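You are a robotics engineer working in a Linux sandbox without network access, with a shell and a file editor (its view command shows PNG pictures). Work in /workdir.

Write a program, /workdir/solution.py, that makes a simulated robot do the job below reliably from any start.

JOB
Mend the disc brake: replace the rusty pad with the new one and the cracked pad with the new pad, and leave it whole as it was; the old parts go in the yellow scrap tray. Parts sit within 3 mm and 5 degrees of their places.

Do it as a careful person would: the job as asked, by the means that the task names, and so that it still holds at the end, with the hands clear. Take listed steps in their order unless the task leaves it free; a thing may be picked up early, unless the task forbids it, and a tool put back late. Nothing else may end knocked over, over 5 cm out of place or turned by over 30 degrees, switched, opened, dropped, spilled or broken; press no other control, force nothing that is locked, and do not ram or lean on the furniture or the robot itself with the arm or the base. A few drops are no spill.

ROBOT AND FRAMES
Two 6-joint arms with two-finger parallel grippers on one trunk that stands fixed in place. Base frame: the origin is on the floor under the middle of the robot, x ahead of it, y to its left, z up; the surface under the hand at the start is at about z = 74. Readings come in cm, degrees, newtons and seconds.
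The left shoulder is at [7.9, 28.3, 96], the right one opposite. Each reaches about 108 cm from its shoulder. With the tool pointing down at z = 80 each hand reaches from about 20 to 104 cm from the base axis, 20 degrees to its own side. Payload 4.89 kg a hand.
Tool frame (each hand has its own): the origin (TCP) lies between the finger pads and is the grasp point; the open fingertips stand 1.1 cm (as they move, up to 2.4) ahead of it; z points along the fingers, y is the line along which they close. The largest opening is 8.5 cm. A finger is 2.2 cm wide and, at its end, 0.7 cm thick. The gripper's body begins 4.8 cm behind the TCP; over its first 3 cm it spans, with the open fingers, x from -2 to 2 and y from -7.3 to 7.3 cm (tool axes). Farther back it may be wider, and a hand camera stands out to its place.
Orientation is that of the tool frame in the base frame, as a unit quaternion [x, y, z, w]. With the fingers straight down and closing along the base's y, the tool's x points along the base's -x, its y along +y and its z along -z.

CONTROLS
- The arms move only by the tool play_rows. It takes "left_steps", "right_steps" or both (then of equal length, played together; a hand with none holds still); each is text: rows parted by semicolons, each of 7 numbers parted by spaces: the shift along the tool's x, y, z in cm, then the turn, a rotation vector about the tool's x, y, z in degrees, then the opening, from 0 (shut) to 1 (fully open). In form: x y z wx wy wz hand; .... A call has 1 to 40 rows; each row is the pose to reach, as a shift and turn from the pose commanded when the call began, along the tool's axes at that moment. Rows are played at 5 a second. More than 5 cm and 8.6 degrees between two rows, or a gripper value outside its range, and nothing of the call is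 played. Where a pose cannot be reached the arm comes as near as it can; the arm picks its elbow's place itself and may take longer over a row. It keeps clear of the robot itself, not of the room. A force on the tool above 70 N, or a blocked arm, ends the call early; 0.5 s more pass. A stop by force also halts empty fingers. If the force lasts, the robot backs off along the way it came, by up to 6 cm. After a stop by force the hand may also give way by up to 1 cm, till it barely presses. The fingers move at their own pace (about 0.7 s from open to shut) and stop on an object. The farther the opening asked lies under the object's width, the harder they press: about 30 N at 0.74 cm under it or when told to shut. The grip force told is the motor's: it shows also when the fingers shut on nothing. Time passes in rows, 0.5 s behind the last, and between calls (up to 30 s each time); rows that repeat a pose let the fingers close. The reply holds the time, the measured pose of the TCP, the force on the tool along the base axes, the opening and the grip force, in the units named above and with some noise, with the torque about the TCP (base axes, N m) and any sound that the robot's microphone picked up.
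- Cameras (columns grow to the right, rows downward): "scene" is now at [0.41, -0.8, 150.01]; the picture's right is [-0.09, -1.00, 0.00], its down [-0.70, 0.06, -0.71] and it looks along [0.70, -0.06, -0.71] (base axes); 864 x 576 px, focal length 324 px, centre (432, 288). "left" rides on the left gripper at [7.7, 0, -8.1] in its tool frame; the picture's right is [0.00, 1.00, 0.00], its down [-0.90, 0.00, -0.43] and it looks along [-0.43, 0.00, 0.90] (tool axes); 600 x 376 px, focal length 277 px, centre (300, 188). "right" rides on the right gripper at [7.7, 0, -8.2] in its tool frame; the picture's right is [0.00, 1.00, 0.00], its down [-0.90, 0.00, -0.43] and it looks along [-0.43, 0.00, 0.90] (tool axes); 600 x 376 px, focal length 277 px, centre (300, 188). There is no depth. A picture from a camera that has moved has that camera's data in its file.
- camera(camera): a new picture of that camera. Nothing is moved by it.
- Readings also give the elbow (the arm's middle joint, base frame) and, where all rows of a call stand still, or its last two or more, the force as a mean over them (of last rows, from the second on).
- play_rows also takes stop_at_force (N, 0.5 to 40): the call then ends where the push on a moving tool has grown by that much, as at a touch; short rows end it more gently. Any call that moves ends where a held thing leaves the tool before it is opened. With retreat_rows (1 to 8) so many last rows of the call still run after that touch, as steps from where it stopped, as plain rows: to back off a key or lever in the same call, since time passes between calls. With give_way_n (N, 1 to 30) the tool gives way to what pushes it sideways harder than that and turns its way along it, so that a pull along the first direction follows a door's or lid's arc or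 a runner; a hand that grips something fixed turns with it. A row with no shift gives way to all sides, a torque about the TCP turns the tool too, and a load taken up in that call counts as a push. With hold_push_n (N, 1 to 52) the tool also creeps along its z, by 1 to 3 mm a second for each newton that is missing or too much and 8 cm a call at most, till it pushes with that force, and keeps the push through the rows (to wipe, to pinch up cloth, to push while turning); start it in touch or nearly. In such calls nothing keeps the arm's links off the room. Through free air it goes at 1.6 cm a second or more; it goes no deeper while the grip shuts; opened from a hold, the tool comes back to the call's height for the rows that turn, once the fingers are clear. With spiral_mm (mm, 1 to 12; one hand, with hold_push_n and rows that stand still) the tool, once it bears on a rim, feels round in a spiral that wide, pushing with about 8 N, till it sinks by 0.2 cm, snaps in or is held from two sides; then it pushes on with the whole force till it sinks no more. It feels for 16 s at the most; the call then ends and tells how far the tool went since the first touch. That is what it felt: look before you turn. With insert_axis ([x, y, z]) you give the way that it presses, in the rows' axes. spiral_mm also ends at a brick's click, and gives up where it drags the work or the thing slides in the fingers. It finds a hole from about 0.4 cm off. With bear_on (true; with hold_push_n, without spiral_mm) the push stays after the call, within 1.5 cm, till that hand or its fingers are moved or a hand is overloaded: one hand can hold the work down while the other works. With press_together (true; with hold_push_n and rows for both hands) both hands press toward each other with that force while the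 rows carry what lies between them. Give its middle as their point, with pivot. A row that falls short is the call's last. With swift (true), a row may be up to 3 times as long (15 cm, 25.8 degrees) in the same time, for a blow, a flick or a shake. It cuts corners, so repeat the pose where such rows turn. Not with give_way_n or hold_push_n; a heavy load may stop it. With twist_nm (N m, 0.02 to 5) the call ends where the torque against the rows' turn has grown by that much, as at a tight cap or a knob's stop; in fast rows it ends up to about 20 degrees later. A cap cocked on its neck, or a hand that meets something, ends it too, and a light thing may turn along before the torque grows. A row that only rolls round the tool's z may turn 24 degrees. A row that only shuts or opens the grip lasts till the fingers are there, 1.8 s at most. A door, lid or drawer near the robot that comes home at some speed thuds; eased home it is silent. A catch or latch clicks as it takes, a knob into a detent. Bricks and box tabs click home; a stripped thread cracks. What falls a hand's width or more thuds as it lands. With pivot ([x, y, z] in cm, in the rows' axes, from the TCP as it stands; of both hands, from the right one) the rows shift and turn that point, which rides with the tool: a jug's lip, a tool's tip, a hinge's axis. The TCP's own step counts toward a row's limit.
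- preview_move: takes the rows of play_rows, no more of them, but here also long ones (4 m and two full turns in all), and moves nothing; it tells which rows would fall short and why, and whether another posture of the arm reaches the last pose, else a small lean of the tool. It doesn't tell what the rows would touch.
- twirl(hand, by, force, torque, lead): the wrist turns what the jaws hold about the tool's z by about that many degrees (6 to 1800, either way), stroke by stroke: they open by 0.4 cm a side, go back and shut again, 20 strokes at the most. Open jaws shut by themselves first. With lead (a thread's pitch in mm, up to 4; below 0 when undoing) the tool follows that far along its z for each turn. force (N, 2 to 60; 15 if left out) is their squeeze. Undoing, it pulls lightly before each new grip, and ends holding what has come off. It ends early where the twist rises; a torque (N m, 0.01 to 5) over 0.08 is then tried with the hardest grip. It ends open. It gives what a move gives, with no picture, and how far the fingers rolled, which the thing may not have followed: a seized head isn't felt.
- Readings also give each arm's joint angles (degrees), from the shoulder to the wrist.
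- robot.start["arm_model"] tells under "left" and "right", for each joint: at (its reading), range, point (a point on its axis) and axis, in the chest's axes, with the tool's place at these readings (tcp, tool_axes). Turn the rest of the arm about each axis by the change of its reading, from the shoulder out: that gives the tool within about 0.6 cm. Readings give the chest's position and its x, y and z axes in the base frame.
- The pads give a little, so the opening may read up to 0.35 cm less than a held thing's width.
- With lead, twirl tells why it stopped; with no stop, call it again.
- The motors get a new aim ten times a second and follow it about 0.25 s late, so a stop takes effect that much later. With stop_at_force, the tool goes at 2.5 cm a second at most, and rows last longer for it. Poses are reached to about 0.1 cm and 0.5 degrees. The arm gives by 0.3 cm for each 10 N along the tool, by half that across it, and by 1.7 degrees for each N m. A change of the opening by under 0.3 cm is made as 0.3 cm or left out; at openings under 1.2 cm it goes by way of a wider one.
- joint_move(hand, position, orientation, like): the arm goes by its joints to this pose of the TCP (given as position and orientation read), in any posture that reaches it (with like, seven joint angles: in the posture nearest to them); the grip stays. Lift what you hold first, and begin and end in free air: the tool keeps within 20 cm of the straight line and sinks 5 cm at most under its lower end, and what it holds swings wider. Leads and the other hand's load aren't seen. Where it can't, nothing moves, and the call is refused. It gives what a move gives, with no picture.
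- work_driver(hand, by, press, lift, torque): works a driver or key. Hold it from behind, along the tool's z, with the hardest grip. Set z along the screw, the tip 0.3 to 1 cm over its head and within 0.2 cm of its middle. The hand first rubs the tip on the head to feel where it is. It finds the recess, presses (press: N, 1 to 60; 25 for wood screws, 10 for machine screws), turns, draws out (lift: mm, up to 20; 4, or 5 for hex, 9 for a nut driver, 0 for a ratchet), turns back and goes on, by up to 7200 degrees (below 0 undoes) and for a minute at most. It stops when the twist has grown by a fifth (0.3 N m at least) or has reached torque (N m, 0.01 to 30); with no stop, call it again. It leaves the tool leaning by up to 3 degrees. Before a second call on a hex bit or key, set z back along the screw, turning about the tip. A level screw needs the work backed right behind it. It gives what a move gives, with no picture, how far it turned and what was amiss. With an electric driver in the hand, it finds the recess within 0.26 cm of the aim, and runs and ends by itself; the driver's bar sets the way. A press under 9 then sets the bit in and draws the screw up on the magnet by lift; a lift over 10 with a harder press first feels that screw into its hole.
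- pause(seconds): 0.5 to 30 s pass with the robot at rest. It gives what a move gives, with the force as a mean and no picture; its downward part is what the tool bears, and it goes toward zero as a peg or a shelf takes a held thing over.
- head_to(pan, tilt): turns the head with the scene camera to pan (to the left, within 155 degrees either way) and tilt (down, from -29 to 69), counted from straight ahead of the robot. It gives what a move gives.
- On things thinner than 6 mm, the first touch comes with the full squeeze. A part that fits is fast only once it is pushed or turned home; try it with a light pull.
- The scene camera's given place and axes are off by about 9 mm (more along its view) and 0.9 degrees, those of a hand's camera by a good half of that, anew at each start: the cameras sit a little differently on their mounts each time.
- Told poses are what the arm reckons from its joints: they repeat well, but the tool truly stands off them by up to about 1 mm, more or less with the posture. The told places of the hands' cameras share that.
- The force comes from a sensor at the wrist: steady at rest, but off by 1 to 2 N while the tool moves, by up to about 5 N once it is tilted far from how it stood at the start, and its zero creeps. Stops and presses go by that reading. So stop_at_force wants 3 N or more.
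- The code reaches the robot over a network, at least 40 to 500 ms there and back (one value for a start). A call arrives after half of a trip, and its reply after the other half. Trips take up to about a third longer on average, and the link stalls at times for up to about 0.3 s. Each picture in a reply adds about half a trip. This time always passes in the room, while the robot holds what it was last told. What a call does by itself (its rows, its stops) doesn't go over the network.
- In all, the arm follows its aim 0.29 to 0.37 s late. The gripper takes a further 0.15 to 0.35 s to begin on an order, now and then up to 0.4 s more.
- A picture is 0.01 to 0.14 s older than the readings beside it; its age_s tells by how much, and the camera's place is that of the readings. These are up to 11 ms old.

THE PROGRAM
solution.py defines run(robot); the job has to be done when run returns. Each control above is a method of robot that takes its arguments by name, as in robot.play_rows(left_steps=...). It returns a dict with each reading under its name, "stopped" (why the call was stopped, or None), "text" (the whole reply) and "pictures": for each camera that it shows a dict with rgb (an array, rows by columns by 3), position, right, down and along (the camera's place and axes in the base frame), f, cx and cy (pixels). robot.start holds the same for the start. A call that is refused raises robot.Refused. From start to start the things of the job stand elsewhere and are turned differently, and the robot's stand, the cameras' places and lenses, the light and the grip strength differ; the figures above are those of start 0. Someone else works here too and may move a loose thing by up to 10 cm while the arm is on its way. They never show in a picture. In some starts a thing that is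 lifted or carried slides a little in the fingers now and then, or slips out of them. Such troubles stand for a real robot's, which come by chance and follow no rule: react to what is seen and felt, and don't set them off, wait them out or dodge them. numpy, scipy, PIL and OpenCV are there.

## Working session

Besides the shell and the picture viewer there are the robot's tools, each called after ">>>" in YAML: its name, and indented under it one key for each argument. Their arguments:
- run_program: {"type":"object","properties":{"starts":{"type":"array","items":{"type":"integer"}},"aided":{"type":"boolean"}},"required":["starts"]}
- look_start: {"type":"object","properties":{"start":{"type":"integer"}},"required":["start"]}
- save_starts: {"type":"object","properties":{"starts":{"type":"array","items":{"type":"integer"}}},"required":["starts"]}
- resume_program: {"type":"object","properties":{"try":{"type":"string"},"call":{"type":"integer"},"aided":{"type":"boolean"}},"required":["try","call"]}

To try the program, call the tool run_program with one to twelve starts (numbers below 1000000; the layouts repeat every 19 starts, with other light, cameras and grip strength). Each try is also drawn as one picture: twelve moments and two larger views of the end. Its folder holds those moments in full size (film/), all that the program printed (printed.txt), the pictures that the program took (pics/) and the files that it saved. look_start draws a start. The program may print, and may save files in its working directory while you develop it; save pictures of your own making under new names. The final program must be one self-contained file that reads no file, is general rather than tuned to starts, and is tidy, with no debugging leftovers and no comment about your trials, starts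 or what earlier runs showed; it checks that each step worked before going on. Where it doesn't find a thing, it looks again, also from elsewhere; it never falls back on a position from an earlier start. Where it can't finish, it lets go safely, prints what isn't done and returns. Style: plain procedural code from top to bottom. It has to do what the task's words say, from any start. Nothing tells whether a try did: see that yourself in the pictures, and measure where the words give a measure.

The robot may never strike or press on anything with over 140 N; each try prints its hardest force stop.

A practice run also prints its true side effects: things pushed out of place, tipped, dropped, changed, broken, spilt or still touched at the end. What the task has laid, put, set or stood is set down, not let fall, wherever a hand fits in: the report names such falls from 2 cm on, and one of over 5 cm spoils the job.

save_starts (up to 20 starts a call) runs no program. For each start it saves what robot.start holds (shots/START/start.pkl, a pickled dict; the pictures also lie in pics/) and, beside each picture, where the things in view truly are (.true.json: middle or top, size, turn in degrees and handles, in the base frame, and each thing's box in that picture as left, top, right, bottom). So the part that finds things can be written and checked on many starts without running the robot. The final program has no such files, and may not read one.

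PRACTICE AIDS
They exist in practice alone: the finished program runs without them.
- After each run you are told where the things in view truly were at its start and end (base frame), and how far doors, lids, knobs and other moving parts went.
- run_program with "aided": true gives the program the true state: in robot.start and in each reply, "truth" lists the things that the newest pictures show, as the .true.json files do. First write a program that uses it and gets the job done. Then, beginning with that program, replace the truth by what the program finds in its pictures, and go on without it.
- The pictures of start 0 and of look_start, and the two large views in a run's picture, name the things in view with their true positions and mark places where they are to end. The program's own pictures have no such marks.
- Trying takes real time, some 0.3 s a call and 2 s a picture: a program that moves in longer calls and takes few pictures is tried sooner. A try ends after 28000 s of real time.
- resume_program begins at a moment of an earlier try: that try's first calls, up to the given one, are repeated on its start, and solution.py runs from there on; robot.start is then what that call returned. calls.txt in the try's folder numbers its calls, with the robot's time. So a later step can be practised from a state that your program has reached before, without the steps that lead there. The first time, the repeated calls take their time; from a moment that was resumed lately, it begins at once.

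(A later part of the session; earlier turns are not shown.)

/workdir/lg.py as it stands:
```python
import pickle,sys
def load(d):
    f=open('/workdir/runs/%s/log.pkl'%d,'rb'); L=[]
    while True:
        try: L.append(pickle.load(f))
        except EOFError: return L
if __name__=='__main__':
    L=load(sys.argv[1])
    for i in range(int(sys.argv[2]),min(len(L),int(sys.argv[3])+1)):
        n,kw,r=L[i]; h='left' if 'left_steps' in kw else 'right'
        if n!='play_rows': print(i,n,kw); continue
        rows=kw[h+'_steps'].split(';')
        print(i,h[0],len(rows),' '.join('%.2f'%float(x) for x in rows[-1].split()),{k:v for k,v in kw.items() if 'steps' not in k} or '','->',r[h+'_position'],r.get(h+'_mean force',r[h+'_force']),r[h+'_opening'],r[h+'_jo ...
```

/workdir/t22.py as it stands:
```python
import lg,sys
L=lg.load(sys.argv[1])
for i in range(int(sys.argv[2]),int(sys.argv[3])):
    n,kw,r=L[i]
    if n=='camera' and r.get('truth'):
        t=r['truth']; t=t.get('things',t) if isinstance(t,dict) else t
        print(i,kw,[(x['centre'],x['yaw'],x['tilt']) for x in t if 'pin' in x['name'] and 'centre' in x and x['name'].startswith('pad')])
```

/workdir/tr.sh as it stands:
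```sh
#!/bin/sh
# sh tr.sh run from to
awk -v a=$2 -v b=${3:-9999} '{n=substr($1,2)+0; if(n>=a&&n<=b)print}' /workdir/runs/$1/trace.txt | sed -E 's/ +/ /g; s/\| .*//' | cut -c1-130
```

>>> run_program:
  starts: [4,23,42,61,5,13,16,17]
  aided: true

```text
start 4: the program ran to its end; ended at 1464 s after 476 calls; force stops 0; side effects: none; picture: runs/036_start4/film.png
truly, at the start (base frame, cm): red brake caliper middle [82.6, 3.1, 78.6], turned 96.0 degrees; new pad middle [81.5, 25.4, 78.9], turned 90.0 degrees; new pad middle [81.5, 19.6, 78.9], turned -90.0 degrees; pad spring middle [82.6, 3.1, 83.4], turned -84.0 degrees; pad pin middle [80.6, 2.1, 82.4], turned -84.0 degrees; pad pin middle [84.6, 2.5, 82.4], turned -84.0 degrees; rusty pad middle [82.4, 4.5, 81.1], turned 96.0 degrees; cracked pad middle [82.7, 1.7, 81.1], turned -84.0 degrees; yellow scrap tray top [70.6, -19.9, 74.4], turned -90.0 degrees; yellow scrap tray middle [70.6, -19.9, 75.5], turned -90.0 degrees
truly, at the end (base frame, cm): red brake caliper middle [82.6, 3.1, 78.6], turned 62.0 degrees; new pad middle [81.5, 25.4, 78.9], turned 90.0 degrees; new pad middle [81.5, 19.6, 78.9], turned -90.0 degrees; pad spring middle [82.6, 3.1, 83.4], turned -84.0 degrees; pad pin middle [69.0, -7.7, 75.9], turned -1.0 degrees; pad pin middle [72.4, -4.4, 75.8], turned -170.0 degrees; rusty pad middle [82.5, 4.4, 81.1], turned 96.0 degrees; cracked pad middle [82.8, 1.7, 81.1], turned -84.0 degrees; yellow scrap tray top [70.6, -19.9, 74.4], turned -90.0 degrees; dowel pin middle [69.0, -47.0, 75.9], turned -90.0 degrees; dowel pin middle [69.0, -51.0, 75.9], turned -90.0 degrees; idler spindle middle [69.0, -55.5, 76.2], turned -90.0 degrees; drive gear middle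 [74.0, -55.5, 78.2], turned -90.0 degrees; relief plunger middle [74.0, -47.0, 75.6], turned -90.0 degrees; relief spring middle [74.0, -51.0, 75.8], turned -90.0 degrees
#81 SIMDROP pin [80.77 -8.92 88.33]
take out the first pin: the pin slipped out of the fingers
#238 SIMDROP pin [73.08 -5.05 87.79]
put back the second pin: the pin slipped out of the fingers
while fetching the pin: the pin can't be gripped where it lies
while fetching the pin: the pin can't be gripped where it lies
while fetching the pin: the pin can't be gripped where it lies
while fetching the pin: the pin can't be gripped where it lies
while fetching the pin: the pin can't be gripped where it lies
while fetching the pin: the pin can't be gripped where it lies
while fetching the pin: the pin can't be gripped where it lies
while fetching the pin: the pin can't be gripped where it lies
not done: put back the second pin; put back the first pin
#476 end t=1464 real 1354

start 23: the program ran to its end; ended at 1213 s after 417 calls; force stops 0; side effects: none; picture: runs/036_start23/film.png
truly, at the start (base frame, cm): red brake caliper middle [82.6, 3.1, 78.6], turned 96.0 degrees; new pad middle [81.5, 25.4, 78.9], turned 90.0 degrees; new pad middle [81.5, 19.6, 78.9], turned -90.0 degrees; pad spring middle [82.6, 3.1, 83.4], turned -84.0 degrees; pad pin middle [80.6, 2.1, 82.4], turned -84.0 degrees; pad pin middle [84.6, 2.5, 82.4], turned -84.0 degrees; rusty pad middle [82.4, 4.5, 81.1], turned 96.0 degrees; cracked pad middle [82.7, 1.7, 81.1], turned -84.0 degrees; yellow scrap tray top [70.6, -19.9, 74.4], turned -90.0 degrees; yellow scrap tray middle [70.6, -19.9, 75.5], turned -90.0 degrees
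truly, at the end (base frame, cm): red brake caliper middle [82.8, 3.1, 78.6], turned 96.0 degrees; new pad middle [81.5, 25.4, 78.9], turned 90.0 degrees; new pad middle [81.5, 19.6, 78.9], turned -90.0 degrees; pad spring middle [82.8, 3.1, 83.4], turned -84.0 degrees; pad pin middle [80.9, 2.1, 82.4], turned -174.0 degrees; pad pin middle [84.8, 2.6, 82.4], turned -174.0 degrees; rusty pad middle [82.6, 4.5, 81.1], turned 96.0 degrees; cracked pad middle [82.9, 1.7, 81.1], turned -84.0 degrees; yellow scrap tray top [70.6, -19.9, 74.4], turned -90.0 degrees; dowel pin middle [69.0, -51.0, 75.9], turned -90.0 degrees; idler spindle middle [69.0, -55.5, 76.2], turned -90.0 degrees; drive gear middle [74.0, -55.5, 78.2], turned -90.0 degrees
#82 SIMDROP pin [80.72 -8.94 88.29]
take out the first pin: the pin slipped out of the fingers
#186 SIMDROP pin [86.83 -8.41 88.31]
take out the second pin: the pin slipped out of the fingers
#234 SIMDROP pin [ 74.14 -16.77  90.32]
put back the second pin: the pin slipped out of the fingers
the brake is mended
#417 end t=1212 real 1341

start 42: the program ran to its end; ended at 719 s after 294 calls; force stops 0; side effects: none; picture: runs/036_start42/film.png
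truly, at the start (base frame, cm): red brake caliper middle [82.6, 3.1, 78.6], turned 96.0 degrees; new pad middle [81.5, 25.4, 78.9], turned 90.0 degrees; new pad middle [81.5, 19.6, 78.9], turned -90.0 degrees; pad spring middle [82.6, 3.1, 83.4], turned -84.0 degrees; pad pin middle [80.6, 2.1, 82.4], turned -84.0 degrees; pad pin middle [84.6, 2.5, 82.4], turned -84.0 degrees; rusty pad middle [82.4, 4.5, 81.1], turned 96.0 degrees; cracked pad middle [82.7, 1.7, 81.1], turned -84.0 degrees; yellow scrap tray top [70.6, -19.9, 74.4], turned -90.0 degrees; yellow scrap tray middle [70.6, -19.9, 75.5], turned -90.0 degrees
truly, at the end (base frame, cm): red brake caliper middle [82.8, 3.1, 78.6], turned 96.0 degrees; new pad middle [81.5, 25.4, 78.9], turned 90.0 degrees; new pad middle [81.5, 19.6, 78.9], turned -90.0 degrees; pad spring middle [82.8, 3.1, 83.4], turned -84.0 degrees; pad pin middle [80.9, 2.2, 82.4], turned 6.0 degrees; pad pin middle [84.9, 2.6, 82.4], turned -174.0 degrees; rusty pad middle [82.7, 4.5, 81.1], turned 96.0 degrees; cracked pad middle [83.0, 1.8, 81.1], turned -84.0 degrees; yellow scrap tray top [70.6, -19.9, 74.4], turned -90.0 degrees; dowel pin middle [69.0, -51.0, 75.9], turned -90.0 degrees; idler spindle middle [69.0, -55.5, 76.2], turned -90.0 degrees; drive gear middle [74.0, -55.5, 78.2], turned -90.0 degrees
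#149 SIMDROP pin [ 73.41 -10.    88.75]
put back the second pin: the pin slipped out of the fingers
the brake is mended
#294 end t=719 real 921

start 61: the program ran to its end; ended at 891 s after 308 calls; force stops 0; side effects: none; picture: runs/036_start61/film.png
truly, at the start (base frame, cm): red brake caliper middle [82.6, 3.1, 78.6], turned 96.0 degrees; new pad middle [81.5, 25.4, 78.9], turned 90.0 degrees; new pad middle [81.5, 19.6, 78.9], turned -90.0 degrees; pad spring middle [82.6, 3.1, 83.4], turned -84.0 degrees; pad pin middle [80.6, 2.1, 82.4], turned -84.0 degrees; pad pin middle [84.6, 2.5, 82.4], turned -84.0 degrees; rusty pad middle [82.4, 4.5, 81.1], turned 96.0 degrees; cracked pad middle [82.7, 1.7, 81.1], turned -84.0 degrees; yellow scrap tray top [70.6, -19.9, 74.4], turned -90.0 degrees; dowel pin middle [69.0, -47.0, 75.9], turned -90.0 degrees; yellow scrap tray middle [70.6, -19.9, 75.5], turned -90.0 degrees; relief plunger middle [74.0, -47.0, 75.6], turned -90.0 degrees; dowel pin middle [69.0, -51.0, 75.9], turned -90.0 degrees; relief spring middle [74.0, -51.0, 75.8], turned -90.0 degrees; idler spindle middle [69.0, -55.5, 76.2], turned -90.0 degrees; drive gear middle [74.0, -55.5, 78.2], turned -90.0 degrees
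truly, at the end (base frame, cm): red brake caliper middle [82.8, 3.1, 78.6], turned 96.0 degrees; new pad middle [81.5, 25.4, 78.9], turned 90.0 degrees; new pad middle [81.5, 19.6, 78.9], turned -90.0 degrees; pad spring middle [82.8, 3.1, 83.4], turned -84.0 degrees; pad pin middle [80.8, 2.2, 82.4], turned -174.0 degrees; pad pin middle [84.8, 2.6, 82.4], turned -175.0 degrees; rusty pad middle [82.6, 4.5, 81.1], turned 96.0 degrees; cracked pad middle [82.9, 1.7, 81.1], turned -84.0 degrees; yellow scrap tray top [70.5, -19.9, 74.4], turned -89.0 degrees; dowel pin middle [69.0, -51.0, 75.9], turned -90.0 degrees; idler spindle middle [69.0, -55.5, 76.2], turned -90.0 degrees; drive gear middle [74.0, -55.5, 78.2], turned -90.0 degrees
#80 SIMDROP pin [80.74 -9.07 88.37]
take out the first pin: the pin slipped out of the fingers
#105   inhand pad pin [ 0.07 -0.07 -0.95] 112.0 49
#107   inhand pad pin [ 0.05 -0.04 -0.92] 121.0 49
#110   inhand pad pin [-0.1  -0.15 -0.96] 0.0 79
#124 SIMSLIDE 0.37
#150 SIMDROP pin [86.72 -8.47 88.5 ]
take out the second pin: the pin slipped out of the fingers
#175   inhand pad pin [ 0.04  0.13 -0.41] 128.0 56
#177   inhand pad pin [-0.01  0.08 -0.36] 137.0 56
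#180   inhand pad pin [-0.03  0.03 -0.4 ] 2.0 85
the brake is mended
#308 end t=891 real 1092

start 5: the program ran to its end; ended at 765 s after 274 calls; force stops 0; side effects: none; picture: runs/036_start5/film.png
truly, at the start (base frame, cm): red brake caliper middle [83.4, -0.9, 78.6], turned 112.0 degrees; new pad middle [81.5, 20.4, 78.9], turned 90.0 degrees; new pad middle [81.5, 14.6, 78.9], turned -90.0 degrees; pad spring middle [83.4, -0.9, 83.4], turned -68.0 degrees; pad pin middle [81.8, -2.4, 82.4], turned -68.0 degrees; rusty pad middle [82.9, 0.4, 81.1], turned 112.0 degrees; cracked pad middle [83.9, -2.2, 81.1], turned -68.0 degrees; yellow scrap tray top [73.0, -28.1, 74.4], turned -89.0 degrees; yellow scrap tray middle [73.0, -28.1, 75.5], turned -89.0 degrees; dowel pin middle [69.0, -52.0, 75.9], turned -90.0 degrees; relief plunger middle [74.0, -52.0, 75.6], turned -90.0 degrees
truly, at the end (base frame, cm): red brake caliper middle [83.6, -0.9, 78.6], turned 112.0 degrees; new pad middle [81.5, 20.4, 78.9], turned 90.0 degrees; new pad middle [81.5, 14.6, 78.9], turned -90.0 degrees; pad spring middle [83.6, -0.9, 83.4], turned -68.0 degrees; pad pin middle [82.0, -2.4, 82.4], turned 24.0 degrees; pad pin middle [85.8, -1.0, 82.4], turned 26.0 degrees; rusty pad middle [83.1, 0.4, 81.1], turned 112.0 degrees; cracked pad middle [84.1, -2.2, 81.1], turned -68.0 degrees; yellow scrap tray top [73.0, -28.1, 74.4], turned -89.0 degrees; dowel pin middle [69.0, -52.0, 75.9], turned -90.0 degrees; dowel pin middle [69.0, -56.0, 75.9], turned -90.0 degrees; idler spindle middle [69.0, -60.5, 76.2], turned -90.0 degrees; relief plunger middle [74.0, -52.0, 75.6], turned -90.0 degrees; relief spring middle [74.0, -56.0, 75.8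], turned -90.0 degrees; drive gear middle [74.0, -60.5, 78.2], turned -90.0 degrees; yellow scrap tray middle [73.0, -28.1, 75.5], turned -89.0 degrees
#83 SIMDROP pin [ 69.12 -16.82  77.46]
take out the first pin: the pin slipped out of the fingers
the brake is mended
#274 end t=764 real 983

start 13: the program ran to its end; ended at 741 s after 296 calls; force stops 0; side effects: none; picture: runs/036_start13/film.png
truly, at the start (base frame, cm): red brake caliper middle [78.2, 10.9, 78.6], turned 90.0 degrees; new pad middle [81.5, 35.4, 78.9], turned 90.0 degrees; new pad middle [81.5, 29.6, 78.9], turned -90.0 degrees; pad spring middle [78.2, 10.9, 83.4], turned -90.0 degrees; pad pin middle [76.2, 10.1, 82.4], turned -90.0 degrees; pad pin middle [80.2, 10.1, 82.4], turned -90.0 degrees; rusty pad middle [78.2, 12.3, 81.1], turned 90.0 degrees; cracked pad middle [78.2, 9.5, 81.1], turned -90.0 degrees; yellow scrap tray top [79.0, -15.7, 74.4], turned -92.0 degrees; dowel pin middle [69.0, -37.0, 75.9], turned -90.0 degrees; relief plunger middle [74.0, -37.0, 75.6], turned -90.0 degrees; yellow scrap tray middle [79.0, -15.7, 75.5], turned -92.0 degrees; dowel pin middle [69.0, -41.0, 75.9], turned -90.0 degrees; relief spring middle [74.0, -41.0, 75.8], turned -90.0 degrees; drive gear middle [74.0, -45.5, 78.2], turned -90.0 degrees; idler spindle middle [69.0, -45.5, 76.2], turned -90.0 degrees
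truly, at the end (base frame, cm): red brake caliper middle [78.5, 10.9, 78.6], turned 90.0 degrees; new pad middle [81.5, 35.4, 78.9], turned 90.0 degrees; new pad middle [81.5, 29.6, 78.9], turned -90.0 degrees; pad spring middle [78.5, 10.9, 83.4], turned -90.0 degrees; pad pin middle [76.5, 10.2, 82.4], turned 178.0 degrees; pad pin middle [80.5, 10.1, 82.4], turned 0.0 degrees; rusty pad middle [78.5, 12.3, 81.1], turned 90.0 degrees; cracked pad middle [78.5, 9.5, 81.1], turned -90.0 degrees; yellow scrap tray top [79.0, -15.7, 74.4], turned -92.0 degrees; dowel pin middle [69.0, -41.0, 75.9], turned -90.0 degrees; dowel pin middle [69.0, -37.0, 75.9], turned -90.0 degrees; drive gear middle [74.0, -45.5, 78.2], turned -90.0 degrees; relief plunger middle [74.0, -37.0, 75.6], turned -90.0 degrees
#151 SIMDROP pin [80.46 -0.11 82.32]
put back the second pin: the pin slipped out of the fingers
the brake is mended
#296 end t=741 real 1013

start 16: the program ran to its end; ended at 609 s after 230 calls; force stops 0; side effects: none; picture: runs/036_start16/film.png
truly, at the start (base frame, cm): red brake caliper middle [80.6, 19.0, 78.6], turned 82.0 degrees; new pad middle [86.5, 35.4, 78.9], turned 90.0 degrees; new pad middle [86.5, 29.6, 78.9], turned -90.0 degrees; pad spring middle [80.6, 19.0, 83.4], turned -98.0 degrees; pad pin middle [78.5, 18.5, 82.4], turned -98.0 degrees; pad pin middle [82.5, 18.0, 82.4], turned -98.0 degrees; rusty pad middle [80.8, 20.4, 81.1], turned 82.0 degrees; cracked pad middle [80.4, 17.7, 81.1], turned -98.0 degrees; yellow scrap tray top [80.0, -13.8, 74.4], turned -77.0 degrees; yellow scrap tray middle [80.0, -13.8, 75.5], turned -77.0 degrees
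truly, at the end (base frame, cm): red brake caliper middle [80.9, 19.1, 78.6], turned 82.0 degrees; new pad middle [86.5, 35.4, 78.9], turned 90.0 degrees; new pad middle [86.5, 29.6, 78.9], turned -90.0 degrees; pad spring middle [80.9, 19.1, 83.4], turned -98.0 degrees; pad pin middle [78.8, 18.6, 82.4], turned -7.0 degrees; pad pin middle [82.8, 18.1, 82.4], turned 167.0 degrees; rusty pad middle [81.1, 20.5, 81.1], turned 82.0 degrees; cracked pad middle [80.7, 17.8, 81.1], turned -98.0 degrees; yellow scrap tray top [80.0, -13.8, 74.4], turned -77.0 degrees; idler spindle middle [74.0, -45.5, 76.2], turned -90.0 degrees; dowel pin middle [74.0, -37.0, 75.9], turned -90.0 degrees; drive gear middle [79.0, -45.5, 78.2], turned -90.0 degrees; relief plunger middle [79.0, -37.0, 75.6], turned -90.0 degrees
#50 SIMSLIDE 0.39
the brake is mended
#230 end t=609 real 868

start 17: the program ran to its end; ended at 919 s after 360 calls; force stops 0; side effects: none; picture: runs/036_start17/film.png
truly, at the start (base frame, cm): red brake caliper middle [86.2, 4.3, 78.6], turned 92.0 degrees; new pad middle [81.5, 25.4, 78.9], turned 90.0 degrees; new pad middle [81.5, 19.6, 78.9], turned -90.0 degrees; pad spring middle [86.2, 4.3, 83.4], turned -88.0 degrees; pad pin middle [84.2, 3.4, 82.4], turned -88.0 degrees; pad pin middle [88.2, 3.6, 82.4], turned -88.0 degrees; rusty pad middle [86.1, 5.7, 81.1], turned 92.0 degrees; cracked pad middle [86.2, 2.9, 81.1], turned -88.0 degrees; yellow scrap tray top [85.9, -29.1, 74.4], turned -51.0 degrees; yellow scrap tray middle [85.9, -29.1, 75.5], turned -51.0 degrees; dowel pin middle [69.0, -47.0, 75.9], turned -90.0 degrees; relief plunger middle [74.0, -47.0, 75.6], turned -90.0 degrees; dowel pin middle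 [69.0, -51.0, 75.9], turned -90.0 degrees; relief spring middle [74.0, -51.0, 75.8], turned -90.0 degrees; pump cover middle [86.0, -48.5, 75.3], turned -90.0 degrees; drive gear middle [74.0, -55.5, 78.2], turned -90.0 degrees
truly, at the end (base frame, cm): red brake caliper middle [86.4, 4.3, 78.6], turned 92.0 degrees; new pad middle [81.5, 25.4, 78.9], turned 90.0 degrees; new pad middle [81.5, 19.6, 78.9], turned -90.0 degrees; pad spring middle [86.4, 4.3, 83.4], turned -88.0 degrees; pad pin middle [84.4, 3.5, 82.4], turned 2.0 degrees; pad pin middle [88.4, 3.6, 82.4], turned 3.0 degrees; rusty pad middle [86.4, 5.7, 81.1], turned 92.0 degrees; cracked pad middle [86.5, 2.9, 81.1], turned -88.0 degrees; yellow scrap tray top [85.9, -29.1, 74.4], turned -51.0 degrees; dowel pin middle [69.0, -51.0, 75.9], turned -90.0 degrees; idler spindle middle [69.0, -55.5, 76.2], turned -90.0 degrees; drive gear middle [74.0, -55.5, 78.2], turned -90.0 degrees
#79 SIMDROP pin [ 72.84 -10.73  88.34]
take out the first pin: the pin slipped out of the fingers
#236 SIMDROP pin [84.76 -6.78 82.47]
put back the first pin: the pin slipped out of the fingers
the brake is mended
#360 end t=919 real 1152
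```

```bash
cd /workdir; sh tr.sh 036_start4 238 400 | grep "hunt\|close_on\|plan_berth\|move" | cut -c1-140 | head -30; python t22.py 036_start4 240 300 | cut -c1-140 | tail -9; ls runs/036_start4/pics | sed -n '/24[5-9]_right.png\|25[0-9]_right.png/p'
```

```text
#251 hunt pin n3 r7 1.39 [72.33 -4.37 76.04] sl159 nov1 err 0.28 true pad pin tilt 107
#251 plan_berth left w1.2 slant27 at [68.63 20.1 74.62] sl3
#257 move l [-14.2 -1.44 3.1 ] o2.60 F[ 0.1 -1.5 -1.1] T [ 0.05 -0.08 0.09] 
#260 close_on False left w1.2 slant49 o2.60 off [-3.29 4.09 4.48]
#271 hunt pin n3 r7 1.39 [72.27 -4.34 76.08] sl22 nov1 err 0.33 true pad pin tilt 107
#271 plan_berth left w1.2 slant27 at [68.63 20.1 74.62] sl3
#276 move l [-14.22 -1.29 3.2 ] o2.60 F[-0.1 -1. -0.9] T [ 0.03 -0.11 0.1 ] 
#279 close_on False left w1.2 slant50 o2.60 off [-3.22 4.18 4.48]
#290 hunt pin n3 r7 1.39 [72.33 -4.41 76.09] sl20 nov1 err 0.31 true pad pin tilt 107
#290 plan_berth left w1.2 slant27 at [68.63 20.1 74.62] sl3
#295 move l [-14.23 -1.47 3.11] o2.60 F[ 0.4 -0.9 -1.2] T [ 0.02 -0.05 0.07] 
#298 close_on False left w1.2 slant48 o2.60 off [-3.26 4.03 4.62]
#309 hunt pin n3 r7 1.41 [72.4 -4.43 76.01] sl21 nov1 err 0.24 true pad pin tilt 107
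#309 plan_berth right w0.5 slant53 at [68.69 25.2 74.62] sl3
#314 move r [-10.25 -7.41 4.64] o1.89 F[ 2.1 -3.3 5.9] T [0.06 0.14 0.1 ] STOP
#318 close_on False right w0.5 slant32 o1.89 off [ 2.3 -2.83 5.66]
#330 hunt pin n3 r7 1.39 [72.32 -4.4 76.2 ] sl20 nov1 err 0.40 true pad pin tilt 107
#330 plan_berth left w0.5 slant3 at [68.63 20.1 74.62] sl3
#336 move l [-11.75 -5.39 4.09] o1.89 F[0.1 0.3 0.6] T [-0.05 -0. 0.01] STOP
#340 close_on False left w0.5 slant19 o1.89 off [-1.35 1.75 6.63]
#351 hunt pin n3 r7 1.39 [72.41 -4.45 76.01] sl20 nov1 err 0.25 true pad pin tilt 107
#351 plan_berth right w0.5 slant53 at [68.69 25.2 74.62] sl3
#356 move r [-10.32 -7.42 4.64] o1.83 F[ 3. -2.6 6.4] T [0.03 0.18 0.13] STOP
#360 close_on False right w0.5 slant31 o1.89 off [ 2.21 -2.89 5.77]
#372 hunt pin n3 r7 1.40 [72.43 -4.35 76.06] sl95 nov1 err 0.26 true pad pin tilt 107
#372 plan_berth left w1.2 slant27 at [68.63 20.1 74.62] sl3
#378 move l [-13.54 -1.09 3.23] o2.60 F[-0.3 -0.3 -1. ] T [-0.05 -0.1 0.07] 
#381 close_on False left w1.2 slant49 o2.60 off [-2.81 4.42 4.62]
#392 hunt pin n3 r7 1.38 [72.37 -4.34 76.15] sl86 nov1 err 0.35 true pad pin tilt 107
#399 hunt pin n3 r7 1.30 [72.23 -4.35 76.47] sl93 nov1 err 0.69 true pad pin tilt 107
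251 {'camera': 'right'} [([69.0, -7.7, 75.9], -1.0, 90), ([72.3, -4.5, 75.8], -153.0, 107)]
264 {'camera': 'scene'} [([69.0, -7.7, 75.9], -1.0, 90), ([72.3, -4.5, 75.8], -153.0, 107)]
266 {'camera': 'right'} [([69.0, -7.7, 75.9], -1.0, 90), ([72.3, -4.5, 75.8], -153.0, 107)]
268 {'camera': 'right'} [([69.0, -7.7, 75.9], -1.0, 90), ([72.3, -4.5, 75.8], -153.0, 107)]
271 {'camera': 'right'} [([69.0, -7.7, 75.9], -1.0, 90), ([72.3, -4.5, 75.8], -153.0, 107)]
283 {'camera': 'scene'} [([69.0, -7.7, 75.9], -1.0, 90), ([72.3, -4.5, 75.8], -153.0, 107)]
285 {'camera': 'right'} [([69.0, -7.7, 75.9], -1.0, 90), ([72.3, -4.5, 75.8], -153.0, 107)]
287 {'camera': 'right'} [([69.0, -7.7, 75.9], -1.0, 90), ([72.3, -4.5, 75.8], -153.0, 107)]
290 {'camera': 'right'} [([69.0, -7.7, 75.9], -1.0, 90), ([72.3, -4.5, 75.8], -153.0, 107)]
```

```bash
cd /workdir && ls && wc -l src/* && cat mk.sh && cat src/g_rescue.py
```

```text
chk1.py
crop.py
dd.py
dev.py
drops.pkl
e1.py
e10.py
e2.py
e3.py
e4.py
e5.py
e6.py
e7.py
e8.py
e9.py
ed.py
ev.sh
final_034.py
fit0.py
fnd.py
found_new.pkl
found_spr.pkl
good.pkl
hooks.py
kin.py
lay.py
lg.py
lib0.py
lib1.py
mk.sh
mont.py
o1.txt
o2.txt
p1.py
p2.py
p3.py
p4.py
p5.py
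p6.py
pics
reach.py
reach2.py
res.npy
runs
shots
sightings.pkl
solution.py
src
src_022
src_026
src_027
src_028
src_029
src_031
src_033
start0
summ.py
t1.py
t10.py
t11.py
t12.py
t13.py
t14.py
t15.py
t16.py
t17.py
t18.py
t19.py
t2.py
t20.py
t21.py
t22.py
t23.py
t24.py
t25.py
t26.py
t27.py
t28.py
t29.py
t3.py
t30.py
t4.py
t5.py
t6.py
t7.py
t8.py
t8a.py
t9.py
tools.py
tr.sh
v
var.py
x0.npy
x1.py
x2.py
x3.py
x4.py
x5.py
x6.py
x7.py
x8.py
   83 src/a_geo.py
   77 src/b_models.py
  291 src/c_see.py
  240 src/d_arm.py
  199 src/e_find.py
  515 src/f_skills.py
  195 src/g_rescue.py
   95 src/h_run.py
 1695 total
#!/bin/sh
# sh mk.sh final | sh mk.sh dev [try call] [extra.py]
cd /workdir
cat src/*.py > solution.py
[ "$1" = final ] && exit 0
if [ -n "$2" ] && [ "$2" != - ]; then echo "REPLAY=('/workdir/runs/$2',$3)" >> solution.py; else echo "REPLAY=None" >> solution.py; fi
[ -n "$4" ] && cat $4 >> solution.py
cat hooks.py >> solution.py
# ---------------------------------------------------------------- parts that have gone astray

def holder():
    return next((hand for hand in HANDS if state["held"][hand]), None)


def stray_grips(kind, place):
    """The grips that have room on a part at a place, each with its width and gap; the most upright first."""
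    state["places"]["stray"], state["models"]["stray"] = place, PARTS[kind]["model"]
    grips = []
    for hold, width, depth in PARTS[kind]["holds"]:
        ways = [hold @ turn("y", roll) @ turn("z", flip) for roll in range(0, 360, 10) for flip in (0, 180)]
        for angle, way in sorted(((slant(place @ way), way) for way in ways), key=lambda entry: entry[0]):
            reaches = np.arange(depth, -np.tan(np.radians(angle)), -0.1) if angle < 55 else ()
            depths = (way @ shift(z=ahead - fingertips(width)) for ahead in reaches)
            grip = next((grip for grip in depths if room([place @ grip], width) > 0.02), None)
            way_in = [] if grip is None else [place @ grip @ shift(z=-back) for back in (0.15, 0.3, 0.45, 3, 7)]
            if way_in and room(way_in, width) > 0.02:
                grips.append((grip, width, room([shift(z=0.6) @ place @ grip], width, ["stray"])))
    del state["places"]["stray"]
    return grips


def can_fit(kind, side, place):
    """Whether the spring or a new pad that stands at a place can be brought to the caliper from there."""
    state["places"][kind] = place
    try:
        return clearance(apply(place, filled(PARTS[kind]["model"])), [kind]) > 2 and bool(plan_fit(kind, side))
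    except Trouble:
        return False
    finally:
        del state["places"][kind]


def plan_berth(kind, side, holds):
    """Of holds (hand, grip, width, gap, poses to reach) the best, and where to set the part down with it."""
    model = PARTS[kind]["model"]
    areas = [free_spots()[:6]]
    if kind == "old pad":
        tray = state["places"]["tray"]
        areas.insert(0, [tray @ shift(x, 0, z) for z in (0.4, 1.9) for x in (3.8, -3.8, 2.5, -2.5, 0)])

    def options(spots, tilts):
        for (hand, grip, width, gap, poses), (x, y) in itertools.product(holds, tilts):
            tilted = turn("y", y) @ turn("x", x) @ shift(*-centre(model))
            resting = shift(z=-apply(tilted, corners(model))[:, 2].min()) @ tilted
            for spot in spots if slant(resting @ grip) < 55 else ():
                berth = spot @ resting
                lifted = shift(z=0.6) @ berth
                free = min(clearance(apply(lifted, filled(model))), room([lifted @ grip], width))
                if free > 0.3:
                    way = [*poses, berth @ grip, shift(z=13) @ berth @ grip]
                    yield (hand, grip, width, berth), hand, way, min(gap, free) + 0.01

    for area, tilts in itertools.product(areas, PARTS[kind]["berths"]):
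        spots = [spot @ turn("z", yaw) for spot in area for yaw in (0, 180, 90, 270)]
        if tilts == [(0, 0)]:
            spots = [spot for spot in spots if can_fit(kind, side, spot)]
        with contextlib.suppress(Trouble):
            return choose(options(spots, tilts), "set it down")
    raise Trouble(f"no arm has the reach and the room to put the {kind} right")


def pick(hand, kind, place, grip, width):
    """Grip a part that lies anyhow, going in along the fingers."""
    call_on(hand, width + GAP)
    lead = -7 * (place @ grip)[:3, 2]
    travel(hand, shift(*lead + 3 * UP) @ place @ grip)
    if close_on(hand, kind, place, grip, lead, width) is None:
        state["missed"].append(place)
        raise Trouble(f"the {kind} can't be gripped where it lies")


def pick_up(kind, side, place):
    """Grip a stray part in a way that lets it be set down well."""
    holds = []
    for (grip, width, gap), hand in itertools.product(stray_grips(kind, place), HANDS):
        poses = [shift(z=up) @ place @ grip @ shift(z=-back) for up, back in ((0, 0), (3, 7), (13, 0))]
        if gap > 0 and ease(hand, poses) > 14:
            holds.append((hand, grip, width, gap, poses))
    hand, grip, width, _ = plan_berth(kind, side, holds)
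    pick(hand, kind, place, grip, width)


def put_away(hand, side):
    """Lift the held part clear and set it down as near to how the job needs it as the grip allows."""
    kind, grip = state["held"][hand]["kind"], inverse(state["held"][hand]["at"])
    lift_out(hand, load_on(hand, np.eye(4)), apart(raised(hand, tool(hand)), tool(hand)) + 0.5)
    berth = plan_berth(kind, side, [(hand, grip, reading(hand, "opening"), 1, [])])[3]
    travel(hand, shift(z=7) @ berth @ grip)
    lower(hand, berth @ grip, spare=7)
    release(hand, 7)


def ready(kind, side, place):
    """Whether the job can go on with a part that lies at this place; if so it is noted there."""
    if kind == "old pad":
        return in_tray(place)
    if slant(place) < 168:
        return False
    for seat in IN_RACK.values() if kind == "new pad" else ():
        if agree(place, state["places"]["rack"] @ seat, 0.7, 10):
            restock("rack", [kept for kept in state["stock"]["rack"] if kept is not seat] + [seat])
            return True
    if place[2, 3] > TABLE + 0.5 or not can_fit(kind, side, on_table(*flat(place))):
        return False
    state["places"][kind] = on_table(*flat(place))
    return True


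def fetch(kind, side, trust_touch):
    """One round of putting the spring or a pad right: "seated", "ready" or "lost" once that is known."""
    if not holder():
        seat = state["places"]["caliper"] @ PARTS[kind]["seats"][side]
        height = feel_top(kind, side) if np.linalg.norm(state["astray"][:2] - seat[:2, 3]) < 8 else -np.inf
        if trust_touch and abs(height) < SEATED:
            return "seated"
        if kind == "old pad":
            call_on("right", 8.5)
            locate("right", "tray")
        guess = seat @ shift(z=height) if trust_touch and height > 0 else None
        place = find_part(kind, guess, [apply(seat, centre(PARTS[kind]["model"]))] if height < SEATED else [])
        if place is None:
            return "seated" if abs(height) < SEATED else "lost"
        if ready(kind, side, place):
            return "ready"
        pick_up(kind, side, place)
    put_away(holder(), side)
    return None


def pick_pin(side, place):
    """Grip a pin that lies anyhow: so that it can go to its groove, or else in any way."""
    def options():
        for lean, short in itertools.product((0, 10, -10, 20, -20, 30, -30), (0, 0.3, 0.6)):
            pose = level @ pin_grip(lean, short)
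            yield pin_grip(lean, short), "right", [pose, shift(z=10) @ pose], room([pose], 1.2) + 0.1

    level, across = place.copy(), unit(np.cross(place[:3, 1], UP) + 1e-9)
    level[:3, 0], level[:3, 2] = across, np.cross(across, place[:3, 1])
    try:
        grip = choose(options(), "pick the pin up")
    except Trouble:
        pick_up("pin", side, level)
    else:
        pick("right", "pin", level, grip, 1.2)


def held_for_groove():
    """Whether the right hand has the pin by its head, at the angle that the job needs."""
    held = state["held"]["right"]
    return held and reading("right", "opening") > 0.9 and held["at"][:3, 1] @ pin_grip(0)[1, :3] > 0.999


def fetch_pin(side):
    """One round of bringing a pin to its groove, out of its hole or from where it fell."""
    seat = state["places"]["caliper"] @ PIN_SEAT[side]
    x, y, z = apply(inverse(seat), state["astray"])
    if np.hypot(x, z) < 1.2 and y > -5:
        if holder():
            release("right")
        state["astray"] = apply(seat, (0, -8, 0))
        pull_pin(side, max(-y - 0.5, 0))
    elif not holder():
        place = find_part("pin")
        if place is None:
            return "lost"
        state["astray"] = place[:3, 3]
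        pick_pin(side, place)
    if not held_for_groove():
        put_away(holder(), side)
        return None
    lift_out("right", load_on("right", np.eye(4)), 3)
    let_caliper_go()
    for name in ("tray", "block"):
        locate("right", name)
    lay_pin(side)
    return "ready"


def recover(kind, side, earlier):
    """Put right a part that has gone astray: "seated" in the caliper, "ready" where it is kept, or "lost".

    The rounds go by touch and by sight in turn; earlier counts the times this part was fetched before.
    """
    for attempt in range(earlier, earlier + 8):
        try:
            outcome = fetch_pin(side) if kind == "pin" else fetch(kind, side, attempt % 2 == 0)
            if outcome:
                return outcome
        except Trouble as trouble:
            print(f"while fetching the {kind}: {trouble}")
    return "lost"
```

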